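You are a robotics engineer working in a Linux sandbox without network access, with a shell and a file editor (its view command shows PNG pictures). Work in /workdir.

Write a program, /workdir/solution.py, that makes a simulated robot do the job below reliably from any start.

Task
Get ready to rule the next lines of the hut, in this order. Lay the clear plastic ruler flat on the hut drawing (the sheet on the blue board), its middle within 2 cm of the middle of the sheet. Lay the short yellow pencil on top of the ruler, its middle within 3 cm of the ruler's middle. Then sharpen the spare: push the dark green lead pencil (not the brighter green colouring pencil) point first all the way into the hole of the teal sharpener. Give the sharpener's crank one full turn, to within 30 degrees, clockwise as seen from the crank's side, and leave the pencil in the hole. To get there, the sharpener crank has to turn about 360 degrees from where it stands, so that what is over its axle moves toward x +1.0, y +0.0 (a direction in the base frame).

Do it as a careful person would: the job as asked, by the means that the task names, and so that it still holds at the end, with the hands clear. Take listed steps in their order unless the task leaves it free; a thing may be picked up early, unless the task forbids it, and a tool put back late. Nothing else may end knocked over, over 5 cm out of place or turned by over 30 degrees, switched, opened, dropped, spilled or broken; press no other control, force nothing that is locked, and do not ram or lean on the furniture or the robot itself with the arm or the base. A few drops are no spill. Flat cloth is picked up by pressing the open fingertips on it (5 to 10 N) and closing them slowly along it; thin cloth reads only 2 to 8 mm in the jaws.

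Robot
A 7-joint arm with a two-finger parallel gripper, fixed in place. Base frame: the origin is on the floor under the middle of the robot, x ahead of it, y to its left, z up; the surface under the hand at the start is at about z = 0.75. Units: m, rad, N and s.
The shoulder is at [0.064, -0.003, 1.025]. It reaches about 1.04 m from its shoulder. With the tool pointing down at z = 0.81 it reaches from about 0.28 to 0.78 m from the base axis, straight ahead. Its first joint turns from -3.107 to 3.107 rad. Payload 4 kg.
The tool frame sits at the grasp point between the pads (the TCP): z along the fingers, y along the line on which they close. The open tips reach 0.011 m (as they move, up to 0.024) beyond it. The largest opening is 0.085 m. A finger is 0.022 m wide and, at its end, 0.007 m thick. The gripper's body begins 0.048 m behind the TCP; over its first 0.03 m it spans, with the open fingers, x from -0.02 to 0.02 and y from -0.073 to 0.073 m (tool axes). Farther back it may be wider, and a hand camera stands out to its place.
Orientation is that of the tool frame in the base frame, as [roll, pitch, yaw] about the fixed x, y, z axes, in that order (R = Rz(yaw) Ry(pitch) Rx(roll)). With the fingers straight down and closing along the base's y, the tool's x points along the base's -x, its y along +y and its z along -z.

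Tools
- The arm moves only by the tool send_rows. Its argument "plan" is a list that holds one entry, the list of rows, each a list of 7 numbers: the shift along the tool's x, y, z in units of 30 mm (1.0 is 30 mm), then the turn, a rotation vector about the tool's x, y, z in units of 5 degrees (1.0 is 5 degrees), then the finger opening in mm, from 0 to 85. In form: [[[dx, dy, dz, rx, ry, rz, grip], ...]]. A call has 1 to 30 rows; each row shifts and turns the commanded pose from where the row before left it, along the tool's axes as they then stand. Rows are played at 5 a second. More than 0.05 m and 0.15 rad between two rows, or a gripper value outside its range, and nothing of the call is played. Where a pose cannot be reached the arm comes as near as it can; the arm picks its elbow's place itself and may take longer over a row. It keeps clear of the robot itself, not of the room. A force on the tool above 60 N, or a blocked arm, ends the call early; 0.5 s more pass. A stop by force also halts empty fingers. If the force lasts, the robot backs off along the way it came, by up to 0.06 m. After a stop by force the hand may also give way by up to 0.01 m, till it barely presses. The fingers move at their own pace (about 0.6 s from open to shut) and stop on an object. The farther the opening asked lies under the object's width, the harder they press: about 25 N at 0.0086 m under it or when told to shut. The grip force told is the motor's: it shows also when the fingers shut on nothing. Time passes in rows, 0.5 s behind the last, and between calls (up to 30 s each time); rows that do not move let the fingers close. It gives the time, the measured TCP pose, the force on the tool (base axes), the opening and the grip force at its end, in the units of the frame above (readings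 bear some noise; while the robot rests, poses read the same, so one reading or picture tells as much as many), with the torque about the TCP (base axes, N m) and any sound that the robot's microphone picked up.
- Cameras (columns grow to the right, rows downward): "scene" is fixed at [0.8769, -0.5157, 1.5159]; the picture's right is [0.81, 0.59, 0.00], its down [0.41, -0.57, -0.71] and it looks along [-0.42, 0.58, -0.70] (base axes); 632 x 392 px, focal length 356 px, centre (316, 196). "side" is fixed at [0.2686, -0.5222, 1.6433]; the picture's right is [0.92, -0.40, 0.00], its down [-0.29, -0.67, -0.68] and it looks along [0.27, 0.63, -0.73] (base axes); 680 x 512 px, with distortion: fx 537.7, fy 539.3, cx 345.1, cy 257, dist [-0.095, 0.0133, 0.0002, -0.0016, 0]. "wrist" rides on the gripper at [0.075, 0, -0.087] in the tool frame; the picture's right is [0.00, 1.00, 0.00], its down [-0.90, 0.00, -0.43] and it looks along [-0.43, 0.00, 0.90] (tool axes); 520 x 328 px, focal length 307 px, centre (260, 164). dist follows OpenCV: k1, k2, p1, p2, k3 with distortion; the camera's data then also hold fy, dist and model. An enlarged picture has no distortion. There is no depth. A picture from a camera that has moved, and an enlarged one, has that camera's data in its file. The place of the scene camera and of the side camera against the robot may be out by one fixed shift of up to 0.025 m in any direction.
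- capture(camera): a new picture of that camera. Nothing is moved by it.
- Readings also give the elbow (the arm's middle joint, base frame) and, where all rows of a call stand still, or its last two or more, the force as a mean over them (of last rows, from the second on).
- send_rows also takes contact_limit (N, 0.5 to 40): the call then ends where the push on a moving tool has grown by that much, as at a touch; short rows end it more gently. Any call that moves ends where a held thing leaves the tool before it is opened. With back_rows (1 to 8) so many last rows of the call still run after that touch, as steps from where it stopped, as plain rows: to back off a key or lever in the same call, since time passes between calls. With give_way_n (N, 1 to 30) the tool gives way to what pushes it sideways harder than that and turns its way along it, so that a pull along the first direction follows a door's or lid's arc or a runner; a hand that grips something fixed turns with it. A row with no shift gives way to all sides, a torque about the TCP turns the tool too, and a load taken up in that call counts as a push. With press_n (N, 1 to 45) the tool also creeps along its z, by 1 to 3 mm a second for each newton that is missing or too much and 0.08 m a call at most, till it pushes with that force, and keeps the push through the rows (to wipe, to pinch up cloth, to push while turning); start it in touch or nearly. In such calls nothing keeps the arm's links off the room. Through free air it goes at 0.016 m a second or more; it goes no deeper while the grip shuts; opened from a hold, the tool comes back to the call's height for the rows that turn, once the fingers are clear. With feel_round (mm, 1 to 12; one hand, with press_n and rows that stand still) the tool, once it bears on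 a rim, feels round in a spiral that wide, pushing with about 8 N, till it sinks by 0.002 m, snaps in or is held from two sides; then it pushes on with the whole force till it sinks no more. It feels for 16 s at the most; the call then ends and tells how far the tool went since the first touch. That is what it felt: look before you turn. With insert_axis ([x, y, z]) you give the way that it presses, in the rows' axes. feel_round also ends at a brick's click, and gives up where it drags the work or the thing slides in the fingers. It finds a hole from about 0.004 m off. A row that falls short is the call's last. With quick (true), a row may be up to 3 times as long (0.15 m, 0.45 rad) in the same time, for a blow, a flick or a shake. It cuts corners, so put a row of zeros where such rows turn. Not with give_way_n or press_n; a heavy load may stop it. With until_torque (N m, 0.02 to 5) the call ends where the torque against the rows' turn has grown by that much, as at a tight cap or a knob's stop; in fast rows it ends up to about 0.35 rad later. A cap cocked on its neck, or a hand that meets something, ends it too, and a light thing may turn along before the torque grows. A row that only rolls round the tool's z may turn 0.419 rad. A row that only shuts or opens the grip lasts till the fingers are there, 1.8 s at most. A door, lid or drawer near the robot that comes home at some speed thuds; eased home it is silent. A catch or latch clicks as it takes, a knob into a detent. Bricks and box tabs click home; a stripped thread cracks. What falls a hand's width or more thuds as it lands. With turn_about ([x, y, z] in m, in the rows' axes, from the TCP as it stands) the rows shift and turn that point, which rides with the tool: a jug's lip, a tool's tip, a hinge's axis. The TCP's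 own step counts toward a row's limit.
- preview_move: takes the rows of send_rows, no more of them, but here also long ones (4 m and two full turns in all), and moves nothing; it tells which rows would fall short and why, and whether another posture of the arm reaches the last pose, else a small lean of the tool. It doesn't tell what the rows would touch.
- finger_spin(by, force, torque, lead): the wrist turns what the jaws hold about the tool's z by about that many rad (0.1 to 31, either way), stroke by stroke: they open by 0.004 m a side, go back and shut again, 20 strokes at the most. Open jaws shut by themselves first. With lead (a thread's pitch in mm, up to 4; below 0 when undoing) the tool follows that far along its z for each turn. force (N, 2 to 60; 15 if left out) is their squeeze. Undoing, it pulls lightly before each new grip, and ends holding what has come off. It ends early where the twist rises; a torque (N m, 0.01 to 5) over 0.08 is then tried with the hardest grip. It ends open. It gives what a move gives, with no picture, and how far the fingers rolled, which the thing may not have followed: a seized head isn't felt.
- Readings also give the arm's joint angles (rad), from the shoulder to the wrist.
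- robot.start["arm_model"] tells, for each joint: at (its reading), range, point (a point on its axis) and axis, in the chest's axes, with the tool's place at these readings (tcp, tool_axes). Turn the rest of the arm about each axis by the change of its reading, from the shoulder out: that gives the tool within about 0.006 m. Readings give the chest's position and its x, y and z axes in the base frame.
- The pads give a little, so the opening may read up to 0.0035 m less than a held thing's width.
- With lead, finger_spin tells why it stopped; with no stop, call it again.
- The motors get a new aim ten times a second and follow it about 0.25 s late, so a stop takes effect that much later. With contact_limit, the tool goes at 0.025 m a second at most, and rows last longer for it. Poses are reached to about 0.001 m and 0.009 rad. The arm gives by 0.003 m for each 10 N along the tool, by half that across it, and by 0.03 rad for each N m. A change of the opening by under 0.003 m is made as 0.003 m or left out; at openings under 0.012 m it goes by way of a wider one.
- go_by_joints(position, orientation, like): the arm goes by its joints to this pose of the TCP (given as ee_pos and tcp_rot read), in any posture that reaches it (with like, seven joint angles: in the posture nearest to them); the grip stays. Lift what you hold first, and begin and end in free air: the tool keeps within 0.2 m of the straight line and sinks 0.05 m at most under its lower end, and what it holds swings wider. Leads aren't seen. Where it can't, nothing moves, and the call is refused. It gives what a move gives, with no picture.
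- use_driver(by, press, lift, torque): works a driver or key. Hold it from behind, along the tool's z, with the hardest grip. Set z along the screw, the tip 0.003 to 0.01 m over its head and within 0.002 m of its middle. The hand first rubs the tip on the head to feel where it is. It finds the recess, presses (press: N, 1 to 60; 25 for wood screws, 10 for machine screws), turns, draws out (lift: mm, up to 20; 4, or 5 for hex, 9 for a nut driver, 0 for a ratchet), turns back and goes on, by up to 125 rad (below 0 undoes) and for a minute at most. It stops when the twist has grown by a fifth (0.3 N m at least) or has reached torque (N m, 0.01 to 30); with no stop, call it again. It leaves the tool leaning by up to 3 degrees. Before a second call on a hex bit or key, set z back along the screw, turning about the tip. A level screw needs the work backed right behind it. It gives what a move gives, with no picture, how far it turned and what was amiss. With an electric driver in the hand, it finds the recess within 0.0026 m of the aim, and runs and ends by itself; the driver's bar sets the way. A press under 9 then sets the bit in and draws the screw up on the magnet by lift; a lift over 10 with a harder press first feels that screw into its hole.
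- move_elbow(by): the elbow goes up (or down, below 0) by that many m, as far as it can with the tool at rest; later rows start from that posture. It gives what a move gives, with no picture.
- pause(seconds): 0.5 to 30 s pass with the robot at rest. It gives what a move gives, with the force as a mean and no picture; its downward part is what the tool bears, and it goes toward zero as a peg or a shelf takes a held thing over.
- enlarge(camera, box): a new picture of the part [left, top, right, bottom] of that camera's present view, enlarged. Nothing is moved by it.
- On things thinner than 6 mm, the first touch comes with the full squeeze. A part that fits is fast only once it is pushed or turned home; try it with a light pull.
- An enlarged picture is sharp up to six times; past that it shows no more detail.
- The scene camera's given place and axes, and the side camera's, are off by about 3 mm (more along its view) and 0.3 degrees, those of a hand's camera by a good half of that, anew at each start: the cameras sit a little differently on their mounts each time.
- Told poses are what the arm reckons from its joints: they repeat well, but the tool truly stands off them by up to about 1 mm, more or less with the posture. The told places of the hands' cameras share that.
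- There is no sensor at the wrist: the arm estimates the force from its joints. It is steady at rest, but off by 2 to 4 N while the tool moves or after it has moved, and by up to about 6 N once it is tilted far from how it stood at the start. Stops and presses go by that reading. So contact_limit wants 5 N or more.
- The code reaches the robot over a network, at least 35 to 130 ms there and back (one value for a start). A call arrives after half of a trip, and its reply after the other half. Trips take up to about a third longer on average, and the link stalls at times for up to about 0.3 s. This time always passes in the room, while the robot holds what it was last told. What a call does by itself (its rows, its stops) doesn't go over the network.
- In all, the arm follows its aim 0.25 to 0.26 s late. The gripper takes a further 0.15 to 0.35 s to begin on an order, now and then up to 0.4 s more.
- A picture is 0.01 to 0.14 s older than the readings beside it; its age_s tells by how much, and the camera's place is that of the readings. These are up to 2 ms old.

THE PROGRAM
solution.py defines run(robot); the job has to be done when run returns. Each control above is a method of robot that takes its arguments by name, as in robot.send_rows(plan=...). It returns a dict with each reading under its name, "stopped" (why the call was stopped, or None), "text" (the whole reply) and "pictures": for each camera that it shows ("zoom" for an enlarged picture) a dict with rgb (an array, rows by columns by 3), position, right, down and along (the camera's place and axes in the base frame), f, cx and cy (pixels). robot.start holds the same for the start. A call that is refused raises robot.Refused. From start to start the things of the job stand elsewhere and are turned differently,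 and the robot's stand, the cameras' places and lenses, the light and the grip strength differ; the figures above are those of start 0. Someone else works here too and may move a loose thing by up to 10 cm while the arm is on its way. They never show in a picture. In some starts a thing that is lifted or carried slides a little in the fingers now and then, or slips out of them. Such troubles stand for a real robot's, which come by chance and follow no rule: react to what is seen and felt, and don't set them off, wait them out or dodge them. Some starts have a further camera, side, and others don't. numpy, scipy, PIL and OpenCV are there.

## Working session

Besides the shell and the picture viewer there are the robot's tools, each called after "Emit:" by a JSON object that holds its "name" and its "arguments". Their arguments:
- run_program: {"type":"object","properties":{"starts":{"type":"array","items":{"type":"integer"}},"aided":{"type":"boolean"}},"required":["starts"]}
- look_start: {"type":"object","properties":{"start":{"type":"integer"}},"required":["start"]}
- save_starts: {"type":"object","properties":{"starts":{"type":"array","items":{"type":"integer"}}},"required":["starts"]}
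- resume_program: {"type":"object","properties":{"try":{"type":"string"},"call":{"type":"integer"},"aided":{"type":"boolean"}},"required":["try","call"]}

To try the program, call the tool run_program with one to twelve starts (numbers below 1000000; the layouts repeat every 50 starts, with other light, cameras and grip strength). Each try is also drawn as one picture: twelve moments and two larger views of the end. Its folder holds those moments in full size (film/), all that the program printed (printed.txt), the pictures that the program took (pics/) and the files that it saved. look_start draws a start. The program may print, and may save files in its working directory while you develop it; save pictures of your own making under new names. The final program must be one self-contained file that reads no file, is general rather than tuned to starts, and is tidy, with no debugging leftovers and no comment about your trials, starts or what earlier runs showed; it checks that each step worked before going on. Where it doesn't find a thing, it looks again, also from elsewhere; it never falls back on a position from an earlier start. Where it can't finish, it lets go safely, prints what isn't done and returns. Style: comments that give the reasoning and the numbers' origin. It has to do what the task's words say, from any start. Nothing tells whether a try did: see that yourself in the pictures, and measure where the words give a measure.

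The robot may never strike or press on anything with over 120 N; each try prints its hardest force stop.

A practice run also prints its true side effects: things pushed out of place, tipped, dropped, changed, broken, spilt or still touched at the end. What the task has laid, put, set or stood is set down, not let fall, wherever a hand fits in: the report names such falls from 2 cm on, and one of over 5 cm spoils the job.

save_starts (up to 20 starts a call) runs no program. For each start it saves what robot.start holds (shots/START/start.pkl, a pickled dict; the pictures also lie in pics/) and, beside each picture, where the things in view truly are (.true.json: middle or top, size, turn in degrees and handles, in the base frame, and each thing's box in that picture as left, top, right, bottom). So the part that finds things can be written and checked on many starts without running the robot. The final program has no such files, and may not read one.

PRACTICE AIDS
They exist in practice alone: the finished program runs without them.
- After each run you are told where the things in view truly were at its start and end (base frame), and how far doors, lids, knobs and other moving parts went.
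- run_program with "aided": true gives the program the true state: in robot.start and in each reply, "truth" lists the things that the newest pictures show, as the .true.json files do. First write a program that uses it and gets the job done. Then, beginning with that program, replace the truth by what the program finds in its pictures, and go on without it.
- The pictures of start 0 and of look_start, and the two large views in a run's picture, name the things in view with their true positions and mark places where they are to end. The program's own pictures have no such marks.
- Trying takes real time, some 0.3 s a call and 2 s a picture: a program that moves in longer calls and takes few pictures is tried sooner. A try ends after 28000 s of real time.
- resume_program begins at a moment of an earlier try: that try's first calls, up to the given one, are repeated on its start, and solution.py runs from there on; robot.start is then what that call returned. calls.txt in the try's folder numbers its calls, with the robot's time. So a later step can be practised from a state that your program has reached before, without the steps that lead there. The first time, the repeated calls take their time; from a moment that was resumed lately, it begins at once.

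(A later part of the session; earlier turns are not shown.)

```bash
cd /workdir && sed -n 140,760p solution.py
```

```text
    return Pose(point - tip_length(opening) * fingers + PAD_HALF * abs(np.sin(tilt)) * UP,
                heading, tilt)


def camera_at(point, heading, tilt):
    return Pose(point - attitude(heading, tilt) @ CAMERA, heading, tilt)


def tilts(wish, low=-40, high=60):
    """Tilts in steps of 2 degrees, those nearest to the wished one (in degrees) first."""
    return radians(sorted(range(low, high + 1, 2), key=lambda tilt: abs(tilt - wish)))


def first(options, what):
    for option in options:
        return option
    raise Trouble(f"{what} is out of reach")


# ---------------------------------------------------------------------------- pictures

class Picture:
    """A wrist picture with its projection and a mask of what the fingers leave clear."""

    def __init__(self, data, tcp, turn, opening, camera_error):
        self.rgb = np.asarray(data["rgb"], np.float32)
        self.turn = turn
        self.eye = np.array(data["position"], float) + turn @ camera_error
        lens = np.array([[data["f"], 0, data["cx"] - 0.5],
                         [0, data["f"], data["cy"] - 0.5], [0, 0, 1]])
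        self.matrix = lens @ np.array([data["right"], data["down"], data["along"]])
        # In logarithms, contrasts are the same at any exposure; the 8 calms grain in the dark.
        self.log = np.log(self.rgb + 8)
        self.smooth = cv2.GaussianBlur(self.log, (0, 0), 0.7)
        self.clear = np.ones(self.log.shape[:2], np.uint8)
        gap, tip = opening / 2, tip_length(opening)
        pad = product((-0.013, 0.013), (gap, gap + 0.013), (tip + 0.001, tip - 0.04))
        knuckle = product((-0.021, 0.021), (gap + 0.004, gap + 0.055), (tip - 0.037, -0.055))
        for corners, side in product((list(pad), list(knuckle)), (1, -1)):
            self.fill(self.clear, tcp + (np.array(corners) * [1, side, 1]) @ turn.T, 0)

    def project(self, points):
        rays = (points - self.eye) @ self.matrix.T
        return rays[..., :2] / rays[..., 2:]

    def locate(self, pixels, z):
        rays = np.c_[pixels, np.ones(len(pixels))] @ np.linalg.inv(self.matrix).T
        return self.eye + rays * (z - self.eye[2]) / rays[:, 2:]

    def fill(self, mask, points, value):
        """Paint the outline of a convex body into a mask."""
        outline = cv2.convexHull(self.project(points).round().astype(np.int32))
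        cv2.fillConvexPoly(mask, outline, value)

    def colour(self, points):
        """Median logarithmic colour at these places, or NaN where none of them is in view."""
        u, v = self.project(points).round().astype(int).T
        rows, columns = self.clear.shape
        inside = (u >= 0) & (u < columns) & (v >= 0) & (v < rows)
        u, v = u[inside], v[inside]
        seen = self.smooth[v, u][self.clear[v, u] > 0]
        return np.median(seen, axis=0) if len(seen) else np.full(3, np.nan)

    def plan(self, z):
        """All that the picture shows of the level plane at height z."""
        rows, columns = self.clear.shape
        heading = bearing(self.turn[:, 0])
        corners = self.locate(list(product((0, columns), (0, rows))), z) @ axes(heading).T
        low, high = corners.min(axis=0), corners.max(axis=0)
        return Plan(self, self.smooth, (low + high) / 2 @ axes(heading), heading,
                    np.minimum(high - low, 1.2)[:2] / 2, 0.001)


class Plan:
    """A picture redrawn as seen from straight above; columns count along the heading."""

    def __init__(self, picture, image, middle, heading, half, step):
        count = np.round(np.array(half) / step).astype(int)
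        self.steps = step * axes(heading)[:2]
        self.origin = middle - count @ self.steps
        warp = picture.matrix @ np.vstack([self.steps, self.origin - picture.eye]).T
        size = tuple(int(n) for n in 2 * count + 1)
        self.log = cv2.warpPerspective(image, warp, size, borderMode=cv2.BORDER_REPLICATE,
                                       flags=cv2.INTER_LINEAR | cv2.WARP_INVERSE_MAP)
        self.clear = cv2.warpPerspective(picture.clear, warp, size,
                                         flags=cv2.INTER_NEAREST | cv2.WARP_INVERSE_MAP)

    def place(self, pixels):
        return self.origin + pixels @ self.steps

    def points(self, mask):
        return self.place(np.argwhere(mask & (self.clear > 0))[:, ::-1])

    def patches(self, mask, least):
        """The connected parts of a mask with at least so many pixels, as masks."""
        count, labels, stats, _ = cv2.connectedComponentsWithStats(
            (mask & (self.clear > 0)).astype(np.uint8))
        return [labels == k for k in range(1, count) if stats[k, cv2.CC_STAT_AREA] >= least]


def disc(size):
    return cv2.getStructuringElement(cv2.MORPH_ELLIPSE, (size, size))


def narrow(image, size):
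    """By how much things narrower than size (pixels) rise over what is round them."""
    return cv2.morphologyEx(image, cv2.MORPH_TOPHAT, disc(size))


def measure_stick(points):
    """Middle, heading, length and mean width of a long patch of millimetre pixels."""
    heading = bearing(np.linalg.eigh(np.cov(points[:, :2].T))[1][:, 1])
    ahead, across = offset_from(Sighting(points.mean(axis=0), heading, 0), points).T
    low, high = np.percentile(ahead, [0.5, 99.5])
    length = high - low + 0.0015
    middle = points.mean(axis=0) + (low + high) / 2 * along(heading)
    return middle, heading, length, np.sqrt(12) * across.std()


def strip(middle, heading, start, end, across=0.0):
    """A row of points along a heading."""
    return middle + np.array([[a, across, 0] for a in np.linspace(start, end, 15)]) @ axes(heading)


def by_doubt(sightings):
    return sorted(sightings, key=lambda sighting: sighting.doubt)


# ---------------------------------------------------------------------------- pencils

def green_paint(log):
    """High on green; low on teal and blue, where blue is as strong as green."""
    red, green, blue = np.moveaxis(log, -1, 0)
    return np.minimum(green - red, 3 * (green - blue))


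def yellow_paint(log):
    """High on yellow, also where the dark desk makes the camera overexpose it to white."""
    return log[..., 1] - 0.5 * log[..., 2]


def painted_sticks(picture, z, paint, least):
    """Middle, heading, length and width of each pencil-thin patch of a paint."""
    plan = picture.plan(z)
    ridge = narrow(paint(plan.log), 15)
    # A third of the nearby peak keeps the ruler's ticks and the desk's grain off a pencil.
    mask = ridge > np.maximum(least, cv2.dilate(ridge, disc(21)) / 3)
    # Closing bridges the lettering on a pencil; opening cuts off thin lines that touch it.
    mask = cv2.morphologyEx(mask.astype(np.uint8), cv2.MORPH_CLOSE, disc(5))
    mask = cv2.morphologyEx(mask, cv2.MORPH_OPEN, disc(3)) > 0
    sticks = (measure_stick(plan.points(patch)) for patch in plan.patches(mask, 120))
    return [stick for stick in sticks if stick[2] > 0.025 and 0.004 < stick[3] < 0.013]


def stick_doubt(picture, stick, painted):
    """A pencil is 8 mm wide, shows both its ends, and lies on nearly grey ground: desk or
    paper, with ratios of 1.6 between colours at most, against 1.9 or more in the trays."""
    middle, heading, length, width = stick
    ground = [picture.colour(strip(middle, heading, -length / 2, length / 2, across))
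              for across in (-0.016, -0.01, 0.01, 0.016)]
    beyond = [picture.colour(strip(middle, way, length / 2 + 0.005, length / 2 + 0.007))
              for way in (heading, heading + np.pi)]
    return max(abs(length - painted) / 0.011, abs(width - 0.008) / 0.003,
               np.nan_to_num(np.ptp(ground, axis=1)).max() / 0.6,
               1.2 if np.isnan(beyond).any() else 0)


def yellow_pencils(picture, z):
    found = []
    for stick in painted_sticks(picture, z, yellow_paint, 0.13):
        middle, heading, length, _ = stick
        # The top may glare white, so any one of the three upper facets will do.
        red, green, blue = np.transpose(
            [picture.colour(strip(middle, heading, -0.3 * length, 0.3 * length, across))
             for across in (-0.003, 0, 0.003)])
        if np.any((green - blue - np.abs(red - green) > 0.04) & (green > np.log(110))):
            found.append(Sighting(middle, heading, stick_doubt(picture, stick, YELLOW_PAINT)))
    return found


def bare_wood(picture, end, heading):
    """How much the place just beyond a pencil's paint looks like a point: light, and unlike
    the ground beside it. Either sign alone fails where the pencil overhangs the pale floor."""
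    tip, left, right = (picture.colour(strip(end, heading, 0.002, 0.007, across))
                        for across in (0, 0.008, -0.008))
    return tip[0] + 2 * min(np.abs(tip - left).max(), np.abs(tip - right).max())


def green_pencils(picture, z):
    """The heading is that of the point."""
    found = []
    for stick in painted_sticks(picture, z, green_paint, 0.2):
        middle, heading, length, _ = stick
        red, green, blue = picture.colour(strip(middle, heading, -0.3 * length, 0.3 * length))
        # Green over blue is about 1.3 on the lead pencil and 2 on the colouring pencil.
        if not (green > red and 0 < green - blue < np.log(1.65)):
            continue
        ahead, behind = (bare_wood(picture, middle + length / 2 * along(way), way)
                         for way in (heading, heading + np.pi))
        if behind > ahead:
            heading += np.pi
        doubt = max(stick_doubt(picture, stick, GREEN_PAINT),
                    0 if abs(ahead - behind) > 0.4 else 1.5)
        point = middle + (length / 2 + GREEN_LENGTH - GREEN_PAINT) * along(heading)
        found.append(Sighting(point - GREEN_LENGTH / 2 * along(heading), heading, doubt))
    return found


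# ---------------------------------------------------------------------------- ruler

def light_bars(picture):
    """Short bright lines on the desk: the clear ruler's ends catch the light."""
    plan = picture.plan(DESK_Z + RULER_THICK / 2)
    grey = plan.log.mean(axis=2)
    ridge = narrow(grey, 9)
    found = []
    for patch in plan.patches(ridge > np.maximum(0.15, cv2.dilate(ridge, disc(9)) / 3), 30):
        middle, heading, length, width = measure_stick(plan.points(patch))
        if 0.017 < length < 0.038 and width < 0.007:
            bar, left, right = (picture.colour(strip(middle, heading, -0.01, 0.01, across))
                                for across in (0, 0.008, -0.008))
            doubt = (abs(length - 2 * RULER_HALF[1]) / 0.008 + np.abs(left - right).max() / 0.3
                     + np.ptp(bar) / 0.5)
            if doubt < 3:
                found.append(Sighting(middle, heading + np.pi / 2, doubt))
    return found


def ruler_hints(pictures):
    """Where to look for the ruler: between two bars that face each other, else at one."""
    bars = [bar for picture in pictures for bar in light_bars(picture)]
    hints = [bar._replace(doubt=3 + bar.doubt) for bar in bars]
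    for a, b in combinations(bars, 2):
        way = bearing(b.middle - a.middle)
        askew = max(abs(wrap(bar.heading - way, np.pi)) for bar in (a, b))
        if abs(apart(a.middle, b.middle) - 2 * RULER_HALF[0]) < 0.012 and askew < radians(10):
            hints.append(Sighting((a.middle + b.middle) / 2, way, 1 + (a.doubt + b.doubt) / 4))
    return hints


def rolled(image, rows, columns=0):
    return np.roll(image, (-rows, -columns), (0, 1))


def rims(log, clear, step):
    """How much a rim along the rows stands out from the ground beyond it, for a clear body
    above it and for one below. Opaque things don't count: they differ from their ground."""
    def pixels(length):
        return max(1, round(length / step))

    run, fine, aside = pixels(0.02) | 1, pixels(0.0008), pixels(0.0055)
    colour = cv2.blur(log, (run, 1))
    grey = cv2.transform(colour, np.full((1, 3), 1 / 3))
    before, after = rolled(grey, -fine), rolled(grey, fine)
    sharp = np.abs(after - before) + np.abs(after + before - 2 * grey)
    sharp = np.log(cv2.blur(sharp, (1, 2 * fine + 1)) + 0.006)  # 0.006: the grain's share
    ground = cv2.blur(sharp, (1, pixels(0.003) | 1))
    change = cv2.absdiff(rolled(colour, aside), rolled(colour, -aside))
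    unlike = np.maximum.reduce(cv2.split(change))
    weight = np.clip(2 - unlike / 0.2, 0, 1) * cv2.erode(
        clear, np.ones((2 * aside + 3, run), np.uint8), borderValue=0)
    return [weight * np.clip(sharp - rolled(ground, way * aside), -1, 3) for way in (1, -1)]


def match_ruler(picture, near, reach, headings, step):
    """The best fit of the ruler's outline within reach of a point: score, middle, heading."""
    best = (-np.inf,)
    for heading in headings:
        plan = Plan(picture, picture.log, near, heading, RULER_HALF + 0.016 + reach, step)
        long, wide = np.round((RULER_HALF - [0.001, 0.0005]) / step).astype(int)
        sides = [rolled(cv2.blur(np.minimum(rim, 1.5), (round(0.135 / step) | 1, 1)), way * wide)
                 for rim, way in zip(rims(plan.log, plan.clear, step), (1, -1))]
        ends = [rolled(rim.T, 0, way * long) for rim, way in
                zip(rims(cv2.transpose(plan.log), cv2.transpose(plan.clear), step), (1, -1))]
        # The weaker side counts most, since any long line makes one side.
        score = 3 * np.minimum(*sides) + (sum(sides) + sum(ends)) / 2
        border = np.round((RULER_HALF + 0.016) / step).astype(int)
        score = score[border[1]:-border[1], border[0]:-border[0]]
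        pixel = np.unravel_index(score.argmax(), score.shape)[::-1]
        if score.max() > best[0]:
            best = score.max(), plan.place(border + pixel), heading
    return best


def fit_ruler(picture, near, reach, heading=0.0, spread=np.pi / 2):
    """Search coarsely, then finely. A ruler in full view scores 7 to 9, bare ground under 4."""
    coarse = heading + np.arange(-spread, spread + 1e-6, radians(2.5))
    _, near, heading = match_ruler(picture, near, reach, coarse, 0.001)
    fine = heading + radians(np.arange(-2, 2.1, 0.5))
    score, middle, heading = match_ruler(picture, near, 0.004, fine, 0.0005)
    return Sighting(middle, heading, 5 / max(score, 1))


def far_end_shows(picture, ruler):
    """Whether a light bar lies across the ruler's far end, to within about 6 mm."""
    end = ruler.middle + RULER_HALF[0] * along(ruler.heading)
    plan = Plan(picture, picture.smooth, end, ruler.heading, (0.016, 0.012), 0.0005)
    ridge = narrow(plan.log.mean(axis=2), 19)[:, 20:-20]
    return np.percentile(ridge.max(axis=1), 15) > 0.15


def sides_show(picture, ruler):
    """Whether the ruler's sides, of which a low look shows a part, fit best where expected."""
    score, middle, _ = match_ruler(picture, ruler.middle, 0.025, [ruler.heading], 0.0005)
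    return score > 1.2 and abs(offset_from(ruler, middle)[1]) < 0.004


def realigned(picture, ruler):
    """The ruler moved sideways and turned to where a low look shows its sides, if it does.
    Half of them are hidden by the fingers, so they score only 2.5 to 4."""
    headings = ruler.heading + radians(np.arange(-36, 37, 2))
< truncated lines 312-324 >
...> 0.25) & (plan.clear > 0)
    pale = plan.log.min(axis=2)
    white = (pale > np.percentile(pale[plan.clear > 0], 95) - 0.6).astype(np.uint8)
    white = cv2.morphologyEx(cv2.morphologyEx(white, cv2.MORPH_CLOSE, disc(3)),
                             cv2.MORPH_OPEN, disc(15))
    found = []
    for patch in plan.patches(white > 0, 8000):
        fringe = np.count_nonzero(board & (cv2.dilate(patch.astype(np.uint8), disc(29)) > 0))
        (x, y), sides, turn = cv2.minAreaRect(plan.points(patch)[:, :2].astype(np.float32) * 1000)
        misfit = np.abs(np.sort(sides)[::-1] / 1000 - 2 * SHEET_HALF).max()
        if fringe > 100:
            heading = radians(turn if sides[0] > sides[1] else turn + 90)
            found.append(Sighting(np.array([x / 1000, y / 1000, SHEET_Z]), heading,
                                  max(misfit / 0.012, 600 / fringe)))
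    return found


def desk_edge(pictures):
    """The desk's near edge: the longest line near the robot with pale floor before dark wood.
    The middle is its point nearest to the base, and the heading leads onto the desk."""
    points, ways, eyes = [], [], []
    for picture in pictures:
        plan = picture.plan(DESK_Z)
        grey = cv2.GaussianBlur(np.exp(plan.log.mean(axis=2)), (0, 0), 1.5)
        dx, dy = cv2.Sobel(grey, cv2.CV_32F, 1, 0), cv2.Sobel(grey, cv2.CV_32F, 0, 1)
        steep = np.hypot(dx, dy)
        mask = (steep > 0.7 * grey) & (steep > 0.9 * cv2.dilate(steep, disc(5))) & (plan.clear > 0)
        points.append(plan.points(mask))
        darker = -np.c_[dx[mask], dy[mask]] / steep[mask, None]
        ways.append(darker @ axes(bearing(plan.steps[0]))[:2])
        eyes.append(np.tile(picture.eye, (len(points[-1]), 1)))
    points, ways, eyes = np.vstack(points), np.vstack(ways), np.vstack(eyes)
    best = (0,)
    for heading in radians(np.arange(-90, 90, 0.5)):
        facing = ways @ along(heading) > np.cos(radians(12))
        votes, bins = np.histogram(points[facing] @ along(heading), 70, (0.12, 0.47))
        votes = votes[1:] + votes[:-1]
        if votes.max() > best[0]:
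            best = votes.max(), heading, bins[votes.argmax() + 1], facing
    if best[0] < 300:
        return None
    _, heading, distance, facing = best
    on_line = facing & (np.abs(points @ along(heading) - distance) < 0.008)
    # From over the floor the desk's side shows, and its lower edge would be taken for the top.
    from_above = on_line & (eyes @ along(heading) > distance)
    chosen = points[from_above if from_above.sum() > 200 else on_line, :2].astype(np.float32)
    dx, dy, x, y = cv2.fitLine(chosen * 1000, cv2.DIST_HUBER, 0, 0.01, 0.01).ravel()
    heading += wrap(np.arctan2(dy, dx) + np.pi / 2 - heading, np.pi)
    distance = np.array([x, y, 0]) / 1000 @ along(heading)
    return Sighting(at_height(distance * along(heading), DESK_Z), heading, 0)


def outlines(picture):
    """Points on the outlines of whatever lies on the desk; its grain is fainter than this."""
    plan = picture.plan(DESK_Z + PENCIL_RADIUS)
    steps = cv2.morphologyEx(cv2.GaussianBlur(plan.log, (0, 0), 1), cv2.MORPH_GRADIENT, disc(3))
    whole = cv2.erode(plan.clear, disc(25)) > 0  # well away from the fingers' own outline
    return plan.points((steps.max(axis=2) > 0.2) & whole)


# ---------------------------------------------------------------------------- sharpener

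def ring(back, radius):
    angles = radians(np.arange(0, 360, 5))
    return np.c_[np.full(72, -back), radius * np.cos(angles), radius * np.sin(angles)]


# Hulls in the sharpener's axes (x out of the hole, from the middle of the metal disc), sized
# from its outline in pictures: a drum with 3 mm chamfers on a box, and the disc itself.
SHARPENER_BODY = np.vstack([
    ring(0.0056, 0.0306), ring(0.0086, 0.0336), ring(0.0765, 0.0336), ring(0.0795, 0.0306),
    list(product((-0.0078, -0.0773), (-0.0337, 0.0337), [DESK_Z - HOLE_Z]))])
SHARPENER_DISC = np.vstack([ring(0, 0.0197), ring(0.0014, 0.0208)])
SHARPENER_MIDDLE_BACK = 0.043
COMPASS = np.array([along(angle)[:2] for angle in radians(np.arange(0, 360, 7.5))]).T


def teal(picture):
    """The limit goes with the body's own hue, so no colour cast turns pale things teal."""
    red, green, blue = cv2.split(cv2.GaussianBlur(picture.rgb, (0, 0), 0.7))
    level = green + blue + 30
    hue = (np.minimum(green, blue) - red) / level * (np.abs(green - blue) < 0.12 * level)
    mask = hue > max(0.3 * np.percentile(hue, 97), 0.04)
    return cv2.morphologyEx(mask.astype(np.uint8), cv2.MORPH_OPEN, np.ones((3, 3), np.uint8))


def teal_things(picture):
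    """Teal patches; from above, the sharpener covers about 60 square centimetres."""
    plan = picture.plan(HOLE_Z - 0.01)
    red, green, blue = cv2.split(plan.log)
    found = []
    for patch in plan.patches((np.minimum(green, blue) - red > 0.3)
                              & (np.abs(green - blue) < 0.2), 1000):
        whole = plan.clear[cv2.dilate(patch.astype(np.uint8), disc(7)) > 0].all()
        doubt = abs(np.log(patch.sum() / 6000)) / 0.5 + (0 if whole else 1)
        found.append(Sighting(plan.points(patch).mean(axis=0), 0.0, doubt))
    return found


def extent(pixels):
    """How far a shape reaches in 48 directions: this ignores notches and glare within it."""
    return (pixels @ COMPASS).max(axis=0)


def teal_extents(picture):
    """The extents of the largest teal patch and of the holes in it."""
    contours, links = cv2.findContours(teal(picture), cv2.RETR_CCOMP, cv2.CHAIN_APPROX_NONE)
    if not contours:
        raise Trouble("the sharpener is not in the picture")
    areas = [cv2.contourArea(contour) for contour in contours]
    body = int(np.argmax(areas))
    holes = [extent(contour[:, 0]) for contour, link, area in zip(contours, links[0], areas)
             if link[3] == body and area > 500]
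    return extent(contours[body][:, 0]), holes


def fit_sharpener(pictures, middle, heading):
    """Fit the hulls to the pictures. Views from opposite sides disagree by twice the error in
    the camera's given place, so that error is fitted too. Returns the disc and the error."""
    seen = [teal_extents(picture) for picture in pictures]
    start = at_height(middle + SHARPENER_MIDDLE_BACK * along(heading), HOLE_Z)

    def unpack(x):
        return start + np.r_[x[:2], 0] / 1000, heading + radians(x[2]), x[3:] / 1000

    def misses(x):
        place, way, error = unpack(x)
        parts = [x[3:]]  # the mount is out by 2 mm or so: hold the error near that
        for picture, (body, holes) in zip(pictures, seen):
            origin = place - picture.turn @ error
            parts.append(extent(picture.project(origin + SHARPENER_BODY @ axes(way))) - body)
            if (picture.eye - start) @ along(heading) > 0.05:
                rim = extent(picture.project(origin + SHARPENER_DISC @ axes(way)))
                parts.append(min([rim - hole for hole in holes] + [np.full(48, 30.0)], key=norm))
        return np.concatenate(parts)

    fit = least_squares(misses, np.zeros(6), loss="soft_l1", max_nfev=60)
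    place, way, error = unpack(fit.x)
    worst = np.median(np.abs(fit.fun[3:]).reshape(-1, 48), axis=1).max()
    return Sighting(place, way, worst / 2.5), error  # a good fit misses by about a pixel


def crank_point(sharpener, angle, back, radius=CRANK_RADIUS):
    """The angle counts from hanging straight down, clockwise as seen from the crank's side:
    looking along the heading, that takes the lowest point to the left first."""
    offset = [-back, radius * np.sin(angle), -radius * np.cos(angle)]
    return sharpener.middle + offset @ axes(sharpener.heading)


def crank_angle(picture, sharpener):
    """The angle at which the crank's metal arm and black handle hide the teal body."""
    body = np.zeros_like(picture.clear)
    picture.fill(body, sharpener.middle + SHARPENER_BODY @ axes(sharpener.heading), 1)
    body = cv2.erode(body, disc(9)) & picture.clear
    hidden = body & (1 - teal(picture))
    turned = axes(sharpener.heading)

    def overlap(angle):
        crank = np.zeros_like(body)
        hub, elbow = (crank_point(sharpener, angle, CRANK_ARM_BACK, r) for r in (0, CRANK_RADIUS))
        end = crank_point(sharpener, angle, HANDLE_BACK + 0.015)
        for ends, radius in (((hub, elbow), 0.005), ((elbow, end), HANDLE_WIDTH / 2)):
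            picture.fill(crank, np.vstack([at + ring(0, radius) @ turned for at in ends]), 1)
        crank &= body
        return 2 * np.count_nonzero(crank & hidden) - np.count_nonzero(crank)

    return max(radians(np.arange(-180, 180, 3)), key=overlap)


# ---------------------------------------------------------------------------- arm

class Arm:
    """Moves to poses in the base frame. Every call starts from the measured pose, so the small
    errors of rows, which are relative, don't add up."""

    def __init__(self, robot):
        self.robot = robot
        self.camera_error = np.zeros(3)
        self.held_width = None
        self.read(robot.start)
        self.grip = min(self.opening, OPEN)

    def read(self, reply):
        self.at = np.array(reply["ee_pos"], float)
        self.turn = Rotation.from_euler("xyz", reply["tcp_rot"]).as_matrix()
        self.opening = reply["width"]
        self.roll = reply["joint angles"][6]
        heading = bearing(self.turn[:, 1]) + np.pi / 2
        fingers = self.turn[:, 2]
        self.pose = Pose(self.at, heading, np.arctan2(fingers @ along(heading), -fingers[2]))

    def picture(self, box=ABOVE_FINGERS):
        data = self.robot.enlarge(camera="wrist", box=list(box))["pictures"]["zoom"]
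        return Picture(data, self.at, self.turn, self.opening, self.camera_error)

    def path(self, goal, step, swing=False):
        """Poses on the way to a goal. The hand never rolls through its stop. With swing, the
        wrist goes round the shoulder, which keeps it in reach where a straight line would not."""
        start = self.pose
        here, there = shoulder_to_wrist(start), shoulder_to_wrist(goal)
        sweep = wrap(bearing(there) - bearing(here))
        roll = self.roll + wrap(start.heading - bearing(here) - self.roll)
        spin = sweep + wrap(goal.heading - bearing(there)) - roll
        lean = goal.tilt - start.tilt

        def between(share):
            pose = Pose(start.at + share * (goal.at - start.at),
                        start.heading + share * spin, start.tilt + share * lean)
            if not swing:
                return pose
            wrist = shoulder_to_wrist(pose)
            span = norm(here) + share * (norm(there) - norm(here))
            radius = np.sqrt(max(span**2 - wrist[2]**2, min(norm(here[:2]), norm(there[:2]))**2))
            return pose._replace(at=pose.at - at_height(wrist, 0)
                                 + radius * along(bearing(here) + share * sweep))

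        samples = np.array([between(share).at for share in np.linspace(0, 1, 41)])
        # A row may turn 0.15 rad; 3.2 rad for each metre of step keeps slow moves slow in both.
        count = max(40 * norm(np.diff(samples, axis=0), axis=1).max() / step,
                    np.hypot(spin, lean) / np.clip(3.2 * step, 0.06, 0.128))
        return [between(share) for share in np.linspace(0, 1, int(count) + 2)[1:]]

    def play(self, poses, **options):
        """Run through the poses; tell whether the hand got to the last one unstopped."""
        for index in range(0, len(poses), 30):
            at, turn, rows = self.at, self.turn, []
            for pose in poses[index:index + 30]:
                twist = Rotation.from_matrix(turn.T @ attitude(pose.heading, pose.tilt)).as_rotvec()
                twist /= max(1, norm(twist) / 0.145)  # a hand pushed askew needs several rows
                rows.append(np.r_[turn.T @ (pose.at - at) / 0.03, twist / radians(5),
                                  1000 * self.grip].tolist())
                at, turn = pose.at, turn @ Rotation.from_rotvec(twist).as_matrix()
            reply = self.robot.send_rows(plan=[rows], **options)
            self.read(reply)
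            if self.held_width and self.opening < self.held_width - 0.003:
                self.held_width = None
                raise Trouble("it slipped out of the fingers")
            if reply["stopped"] or norm(self.at - at) > 0.008:
                return False
        return True

    def move(self, goal, step=0.02, within=0.004, swing=False):
        for _ in range(4):
            before = self.at
            self.play(self.path(goal, step, swing))
            miss = norm(self.at - goal.at)
            if miss < within or norm(self.at - before) < 0.0003:
                break
        if miss > max(within, 0.005):
            raise Trouble("the arm cannot get where it should")

    def fly(self, goal):
        """A long move of the empty hand through free air."""
        try:
            self.move(goal, 0.04, swing=True)
        except Trouble:
            self.straighten(goal)
            self.move(goal)

    def straighten(self, goal):
        """Go by the joints, which sets upright an elbow that has wandered to the side."""
        turn, shoulder, elbow, bend, roll = plain_posture(goal)
        angles = Rotation.from_matrix(attitude(goal.heading, goal.tilt)).as_euler("xyz")
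        like = np.array([turn, shoulder, 0, elbow, 0, bend, roll])
        self.read(self.robot.go_by_joints(position=goal.at.tolist(), orientation=angles.tolist(),
                                          like=like.tolist()))

    def rise(self, by, step=0.02):
        self.play(self.path(raised(self.pose, by), step))

    def feel(self, goal, beyond, force=5):
        """Creep to where a touch is expected and a little beyond; tell how far short of that
        place it came. The force is an estimate and stops the hand in free air now and then,
        so an early stop only counts when another try gets no farther."""
        way = (goal.at - self.at) / norm(goal.at - self.at)
        limit = goal._replace(at=goal.at + beyond * way)
        for _ in range(4):
            before = self.at
            self.play(self.path(limit, 0.002), contact_limit=force)
            short = (goal.at - self.at) @ way
            if short < 0.001 or norm(self.at - before) < 0.001:
                break
        return short

    def stay(self, opening, rows=1, **options):
        """Keep the hand still and set the fingers."""
        self.grip = opening
        self.read(self.robot.send_rows(plan=[[[0.0] * 6 + [1000 * opening]] * rows], **options))

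    def grasp(self, width, opening=0.0):
        """Close on a thing of this width; the pads give, so it may read 3.5 mm less."""
        self.stay(opening)
        if not max(width - 0.004, opening + 0.0012) < self.opening < width + 0.003:
            raise Trouble("the fingers did not get hold of it")
        self.held_width = self.opening

    def release(self):
        """Open by 4 mm a side, too little to reach a neighbour, and lift off gently."""
```

```bash
cd /workdir && sed -n 760,1130p solution.py
```

```text
        """Open by 4 mm a side, too little to reach a neighbour, and lift off gently."""
        self.held_width = None
        self.stay(min(self.opening + 0.008, OPEN))
        self.rise(0.025, 0.007)

    def set_down(self, goal):
        """Lower the held thing to a goal, or till it touches, and let go."""
        self.move(raised(goal, 0.008), 0.008, within=0.001)
        if self.feel(goal, 0) > 0.001:
            # A touch bends the arm by 1.5 mm; tips that still rub as they open drag the paper.
            self.rise(0.0025)
        self.release()


# ---------------------------------------------------------------------------- the ruler's way

RULER_GRIP_BACK = 0.064  # from its middle: the whole pad just fits on the end
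RULER_OPENING = 0.044
CELL, DEEP, WIDE = 0.004, 110, 400  # a grid of 0.44 by 1.6 m along the desk's edge


def edge_depths(skew):
    """How far inside the desk's edge the ruler's middle may lie for a grip on its overhang:
    the open fingers must pass the edge with 7 mm to spare, and the ruler must not tip."""
    most = ((RULER_GRIP_BACK - PAD_HALF) * np.cos(skew)
            - (RULER_OPENING / 2 + 0.007) * abs(np.sin(skew)) - 0.007)
    return max(most - 0.028, 0.012), most


def short_way(sheet):
    """The heading of the sheet's short sides, away from the arm."""
    outward = bearing(sheet.middle - SHOULDER)
    return outward + wrap(sheet.heading + np.pi / 2 - outward, np.pi)


def lay_heading(sheet):
    """Straight across the sheet, or as near to that as lets the hand reach its middle."""
    for heading in np.linspace(short_way(sheet), bearing(sheet.middle - SHOULDER), 5):
        if in_reach(tips_at(sheet.middle + 0.025 * UP, heading, radians(25), 0.008)):
            break
    return heading


def ruler_poses(ruler, sheet, back=RULER_GRIP_BACK, deepest=0.0, slope=0.0):
    """Poses to take the ruler so far behind its middle and to lay it on the sheet, or None.
    Their tilts differ by the slope at which it lies, so that it arrives level."""
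    spot, heading = ruler.middle - back * along(ruler.heading), lay_heading(sheet)
    if norm(spot[:2]) < 0.3:  # the robot's stand reaches nearly to the desk's edge
        return None
    for tilt in tilts(4, -16, 32):
        # All of the pads' width goes below the ruler; with less, it droops about its grip.
        z = max(DESK_Z - 0.004 - 0.016 * abs(np.sin(tilt)), deepest)
        take = tips_at(at_height(spot, z), ruler.heading, tilt + slope, 2 * RULER_HALF[1])
        lay = tips_at(sheet.middle - back * along(heading), heading, tilt, 2 * RULER_HALF[1])
        if in_reach(take, raised(take, 0.06), lay, raised(lay, 0.03)):
            return take, lay
    return None


def poses_off_board(ruler, sheet):
    """The same for a ruler that fell onto the board or leans on something. The fingers go down
    to the desk beside the paper, as near to the ruler's middle as they can: on the paper they
    would only ruck it up. None if less than 6 mm of the ruler's end can be had that way."""
    fingers = np.array(list(product((-PAD_HALF, PAD_HALF), np.linspace(-0.029, 0.029, 5), [0])))
    backs = [back for back in np.arange(0.016, RULER_HALF[0] + 0.006, 0.002)
             if not covers(sheet, SHEET_HALF + 0.002, ruler.middle
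                           + (fingers - [back, 0, 0]) @ axes(ruler.heading)).any()]
    if not backs:
        return None
    # The board's edge is 5 mm inside the paper's. With its middle off it, the ruler leans.
    spine = strip(ruler.middle, ruler.heading, 0, RULER_HALF[0])
    borne = spine[covers(sheet, SHEET_HALF - 0.005, spine)]
    lever = apart(borne[0], ruler.middle) if len(borne) else 0
    slope = (SHEET_Z - DESK_Z) / (RULER_HALF[0] + lever) if lever else 0
    back = np.clip(RULER_GRIP_BACK, backs[0], backs[0] + 0.006)
    return ruler_poses(ruler, sheet, back, DESK_Z + 0.0005, slope)


def far_end_up(pose):
    """The pose that lifts the held ruler's far end by 14 degrees, or as much as is in reach. If
    the ruler slides in the fingers it sags about that much, and its end would shove the board."""
    lifted = (pose._replace(tilt=pose.tilt + more) for more in tilts(14, 0, 14))
    return next(filter(in_reach, lifted), pose)


def room_to_turn(ruler, edge, clutter):
    """Where the ruler's middle should go, within 4 cm, for it to sweep the least clutter as
    it turns square to the edge; and how much clutter that still is."""
    def swept(place):
        return sum(covers(Sighting(ruler.middle + share * (place - ruler.middle),
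                                   ruler.heading + share * (edge.heading - ruler.heading), 0),
                          RULER_HALF + 0.004, clutter).sum() for share in np.linspace(0, 1, 8))

    aside = (ruler.middle + 0.04 * along(angle) for angle in radians(range(0, 360, 45)))
    place = min([ruler.middle] + [at for at in aside if offset_from(edge, at)[0] > 0.05], key=swept)
    return place, swept(place)


def next_leg(ruler, edge, sheet, clutter):
    """Where to slide the ruler next on its way to a place at the edge where it can be taken.
    On a grid of places for its middle, the cost to go is spread out from those places."""
    skew = wrap(ruler.heading - edge.heading)
    corner = np.array([np.mean(edge_depths(skew)), -CELL * WIDE / 2])
    cells = np.moveaxis(np.mgrid[:DEEP, :WIDE], 0, -1)

    def place(cell):
        return at_height(edge.middle + (corner + CELL * cell) @ axes(edge.heading)[:2],
                         ruler.middle[2])

    # Distances from the clutter grown by the ruler's outline; 24 cells hold its overhang.
    hits = np.round((offset_from(edge, clutter) - corner) / CELL).astype(int) + [24, 0]
    taken, outline = np.zeros((DEEP + 24, WIDE), np.uint8), np.zeros((49, 49), np.uint8)
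    taken[tuple(hits[np.all((hits >= 0) & (hits < taken.shape), axis=1)].T)] = 1
    corners = np.array(list(product((-1, 1), (-1, 1)))) * RULER_HALF @ axes(skew)[:2, :2]
    cv2.fillConvexPoly(outline, cv2.convexHull(
        np.round(corners[:, ::-1] / CELL + 24).astype(np.int32)), 1)
    room = CELL * cv2.distanceTransform(1 - cv2.dilate(taken, outline), cv2.DIST_L2, 5)[24:]
    # A stretch counts up to 20 times more within 24 mm of something, 300 times more in touch.
    toll = 1 + 20 * np.clip(1 - room / 0.024, 0, 1)**2 + 300 * (room == 0)

    takeable = np.array([ruler_poses(ruler._replace(middle=place(cell)), sheet) is not None
                         for cell in cells[0]], np.uint8)
    # The ruler won't follow exactly, so the place must do 16 mm to either side as well.
    takeable = cv2.erode(takeable[None], np.ones((1, 9), np.uint8))[0] > 0
    if not takeable.any():
        raise Trouble("no place on the desk's edge is in reach")
    # Places past the robot, seen from the sheet, make for a long carry: they count 20 cm more.
    past = (corner[1] + CELL * np.arange(WIDE)) * offset_from(edge, sheet.middle)[1] < 0
    to_go = np.full(toll.shape, 1e6)
    to_go[0, takeable] = (0.02 * toll[0] + 0.2 * past)[takeable]
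    for _ in range(WIDE):
        padded = np.pad(to_go, 1, constant_values=1e6)
        for i, j in product(range(3), range(3)):
            stride = CELL * np.hypot(i - 1, j - 1)
            to_go = np.minimum(to_go, padded[i:i + DEEP, j:j + WIDE] + stride * toll)

    # The ruler creeps under the fingers, so legs are 12 cm at most; a short one must be the last.
    # Each must bring it nearer, or it could be drawn to and fro in front of a narrow pass.
    start = np.clip((offset_from(edge, ruler.middle) - corner) / CELL, 0, cells[-1, -1])
    lengths = norm(cells - start, axis=-1) * CELL
    nearer = to_go <= to_go[tuple(np.round(start).astype(int))]
    last = (cells[..., 0] == 0) & takeable
    ends = cells[nearer & (lengths < 0.12) & ((lengths > 0.025) | last)]
    lines = np.round(start + np.linspace(0, 1, 30)[:, None, None] * (ends - start)).astype(int)
    cost = toll[lines[..., 0], lines[..., 1]].mean(axis=0) * lengths[tuple(ends.T)]
    return place(ends[np.argmin(0.9 * cost + to_go[tuple(ends.T)])])  # 0.9: rather a long leg


# ---------------------------------------------------------------------------- the job

def survey_pose(radius, heading, tilt):
    """The camera 40 cm over the desk, which is still under the lamp's shade."""
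    return camera_at(at_height(SHOULDER + radius * along(heading), DESK_Z + 0.4), heading, tilt)


class Job:
    """Each step's method looks first and returns True when the look shows the step done;
    otherwise it does the next thing needed and is called again."""

    def __init__(self, robot):
        self.arm = Arm(robot)
        self.overview = []
        self.surveys = 0
        self.last = {}
        self.edge = self.sheet = self.sharpener = self.ruler = self.unconfirmed = None
        self.clutter = self.picture = None
        self.propped = False
        # Pressing or closing on the loose paper rucks it up and sets the ruler adrift. So over
        # it the fingertips stop short by this much, which each touch of the desk sets anew.
        self.hover = 0.002
        self.held_end = np.full(2, np.nan)
        self.crank_start = None
        self.cranked = 0.0

    # ------------------------------------------------------------------------ looking

    def under_lamp(self, pose):
        """The lamp's shade hangs 45 cm over the sheet, where the wrist is when the hand is up."""
        wrist = SHOULDER + shoulder_to_wrist(pose)
        if self.sheet is None:
            return apart(wrist, SHOULDER) > 0.48
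        return apart(wrist, self.sheet.middle) < 0.2

    def fly(self, goal):
        pose = self.arm.pose
        if self.sheet and self.under_lamp(pose) and pose.at[2] < DESK_Z + 0.12:
            back = along(bearing(SHOULDER - pose.at))
            self.arm.move(pose._replace(at=pose.at + 0.12 * back + 0.02 * UP), 0.03)
        self.arm.fly(goal)

    def look(self, point, distance, wish=15, heading=None, box=ABOVE_FINGERS):
        """Picture a point from this far, with the hand's tilt as near to the wish as can be."""
        heading = bearing(point - SHOULDER) if heading is None else heading

        def poses():
            for nearer, tilt in product((0, 0.04, 0.08), tilts(wish)):
                slant = tilt + ABOVE_FINGERS_SLANT
                ray = np.sin(slant) * along(heading) - np.cos(slant) * UP
                pose = camera_at(point - (distance - nearer) * ray, heading, tilt)
                if in_reach(pose) and not self.under_lamp(pose):
                    yield pose

        self.arm.grip = OPEN if self.arm.at[2] > DESK_Z + 0.04 else self.arm.grip
        self.fly(first(poses(), "the view"))
        if self.arm.opening < OPEN - 0.003:
            self.arm.stay(OPEN)
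        return self.arm.picture(box)

    def survey(self):
        """Two overlapping rings of pictures, 0.15 to 0.9 m from the shoulder. Each new survey
        is turned against the last, so that glare and the pictures' borders fall elsewhere."""
        shift = (0, 14, -8)[self.surveys % 3]
        self.surveys += 1
        self.arm.grip = OPEN
        way = 1 if bearing(self.arm.at - SHOULDER) < radians(15) else -1
        near = [(0.52, 10, angle, WHOLE_FRAME) for angle in range(-42, 79, 30)[::way]]
        far = [(0.56, 37, angle, ABOVE_FINGERS) for angle in range(-52, 79, 26)[::-way]]
        self.overview = []
        for radius, tilt, angle, box in near + far:
            self.fly(survey_pose(radius, radians(angle + shift), radians(tilt)))
            self.overview.append(self.arm.picture(box))
        self.edge = desk_edge(self.overview) or self.edge
        self.clutter = np.vstack([outlines(picture) for picture in self.overview])

    def on_desk(self, sightings):
        return by_doubt(thing for thing in sightings
                        if offset_from(self.edge, thing.middle)[0] > -0.04
                        and apart(thing.middle, SHOULDER) < 1.0)

    def ground(self, point):
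        """The point dropped onto the sheet or the desk, whichever lies under it."""
        on_sheet = self.sheet and covers(self.sheet, SHEET_HALF, point)
        return at_height(point, SHEET_Z if on_sheet else DESK_Z)

    def leads(self, name, hints):
        """Places to look for a thing: where it last was, round there, then all over the desk."""
        def likeliest(pictures):
            points = []
            for hint in self.on_desk(hints(pictures)):
                if all(apart(hint.middle, point) > 0.04 for point in points):
                    points.append(hint.middle)
            return points[:4]

        if name in self.last:
            yield self.last[name]
            yield from likeliest([self.look(self.ground(self.last[name]), 0.42, box=WHOLE_FRAME)])
        else:
            yield from likeliest(self.overview)
        self.survey()
        yield from likeliest(self.overview)

    def find(self, name, detect, hints=None, distance=0.3, **view):
        """Follow the leads till a close look shows the whole thing, and return that sighting."""
        def in_each(pictures):
            return [thing for picture in pictures for thing in detect(picture, DESK_Z * UP)]

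        for point in self.leads(name, hints or in_each):
            for _ in range(3):
                point = self.ground(point)
                try:
                    self.picture = self.look(point, distance, **view)
                except Trouble:
                    break
                seen = self.on_desk(detect(self.picture, point))
                if not seen:
                    break
                thing = seen[0]
                level = self.ground(thing.middle)[2] == point[2] or name == "sheet"
                # Farther from the picture's middle, one end may be cut off by the frame.
                if level and thing.doubt <= 1 and apart(thing.middle, point) < 0.025:
                    self.last[name] = thing.middle
                    return thing
                if level and apart(thing.middle, point) < 0.015:
                    break
                point = thing.middle
        raise Trouble(f"the {name} is not to be seen")

    def find_sheet(self):
        return self.find("sheet", lambda picture, _: drawing_sheets(picture),
                         distance=0.52, wish=50)

    def find_ruler(self):
        def detect(picture, point):
            fit = fit_ruler(picture, point + RULER_THICK / 2 * UP, 0.09)
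            # Where it was laid, the pencil on it may hide half of one side.
            laid = self.ruler and apart(fit.middle, self.ruler.middle) < 0.025
            return [fit._replace(doubt=0.7 * fit.doubt) if laid else fit]

        def hints(pictures):
            # On paper its ends don't show as light bars, so the sheet is always worth a look.
            return ruler_hints(pictures) + [self.sheet._replace(doubt=2.5)]

        ruler = self.find("ruler", detect, hints)
        clutter = np.vstack([self.clutter, outlines(self.picture)])
        # Its own glinting edges are no clutter; slanting views put them up to 1 cm aside.
        self.clutter = clutter[~covers(ruler, RULER_HALF + 0.012, clutter)]
        return ruler._replace(
            heading=self.edge.heading + wrap(ruler.heading - self.edge.heading, np.pi))

    def find_pencil(self, name, pencils):
        return self.find(name, lambda picture, point: pencils(picture, point[2] + PENCIL_RADIUS))

    def confirm(self, thing, seen):
        """With the hand just over a thing: if a last look misses it, someone may have moved it
        meanwhile. If the look from above then finds it unmoved, glare hid it, and we go on."""
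        again = self.unconfirmed and apart(self.unconfirmed.middle, thing.middle) < 0.004
        self.unconfirmed = None if seen or again else thing
        if self.unconfirmed:
            raise Trouble("it is no longer where it was")

    def get_bearings(self):
        self.arm.straighten(survey_pose(0.52, bearing(self.arm.at - SHOULDER), radians(10)))
        self.survey()
        if self.edge is None:
            raise Trouble("the desk's edge is not to be seen")
        self.sheet = self.find_sheet()
        return True

    def measure_sharpener(self):
        """From above, which gives its axis, and along that axis from both ends."""
        middle = self.find("sharpener", lambda picture, _: teal_things(picture),
                           distance=0.34).middle
        pictures = [self.picture]
        axis = by_doubt(fit_sharpener(pictures, middle, heading)[0]
                        for heading in radians(range(0, 180, 30)))[0].heading
        pictures += [self.look_at_end(middle, heading) for heading in (axis, axis + np.pi)]
        sharpener, error = min((fit_sharpener(pictures, middle, heading)
                                for heading in (axis, axis + np.pi)), key=lambda fit: fit[0].doubt)
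        if sharpener.doubt > 1:
            raise Trouble("the sharpener's hole cannot be made out")
        self.sharpener = sharpener
        self.arm.camera_error = self.arm.camera_error + error
        return True

    def look_at_end(self, middle, heading):
        """The camera stands out along the heading and looks back at 40 degrees."""
        return self.look(at_height(middle, HOLE_Z - 0.02), 0.27, -25, heading)

    # ------------------------------------------------------------------------ ruler

    def lay_ruler(self):
        """The rounded fingertips ride over a 2 mm ruler on the bare desk. So it is slid till
        its end overhangs the desk's edge, where the whole pads can close on it."""
        ruler = self.find_ruler()
        propped, self.propped = self.propped, False
        spine = strip(ruler.middle, ruler.heading, -RULER_HALF[0], RULER_HALF[0])
        if propped or covers(self.sheet, SHEET_HALF - 0.005, spine).any():
            self.sheet = self.find_sheet()
            if apart(ruler.middle, self.sheet.middle) < 0.022:  # 2 cm, and the error of sight
                self.ruler = ruler
                return True
            poses = poses_off_board(ruler, self.sheet)
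            if poses is None:
                raise Trouble("the ruler fell where it cannot be taken")
            self.carry_ruler(ruler, *poses, slack=0.012)
            return False
        skew = ruler.heading - self.edge.heading
        poses = ruler_poses(ruler, self.sheet)
        if poses and offset_from(self.edge, ruler.middle)[0] < edge_depths(skew)[1]:
            self.carry_ruler(ruler, *poses, slack=0.002)
            return False
        clutter = self.obstacles()
        place, swept = room_to_turn(ruler, self.edge, clutter)
        if abs(skew) > radians(30 if swept else 18):
            self.slide_ruler(ruler, place, -skew)
        else:
            self.slide_ruler(ruler, next_leg(ruler, self.edge, self.sheet, clutter))
        return False

    def obstacles(self):
        """The outlines on the desk. Those at its edge can't be told from the edge itself, so the
```

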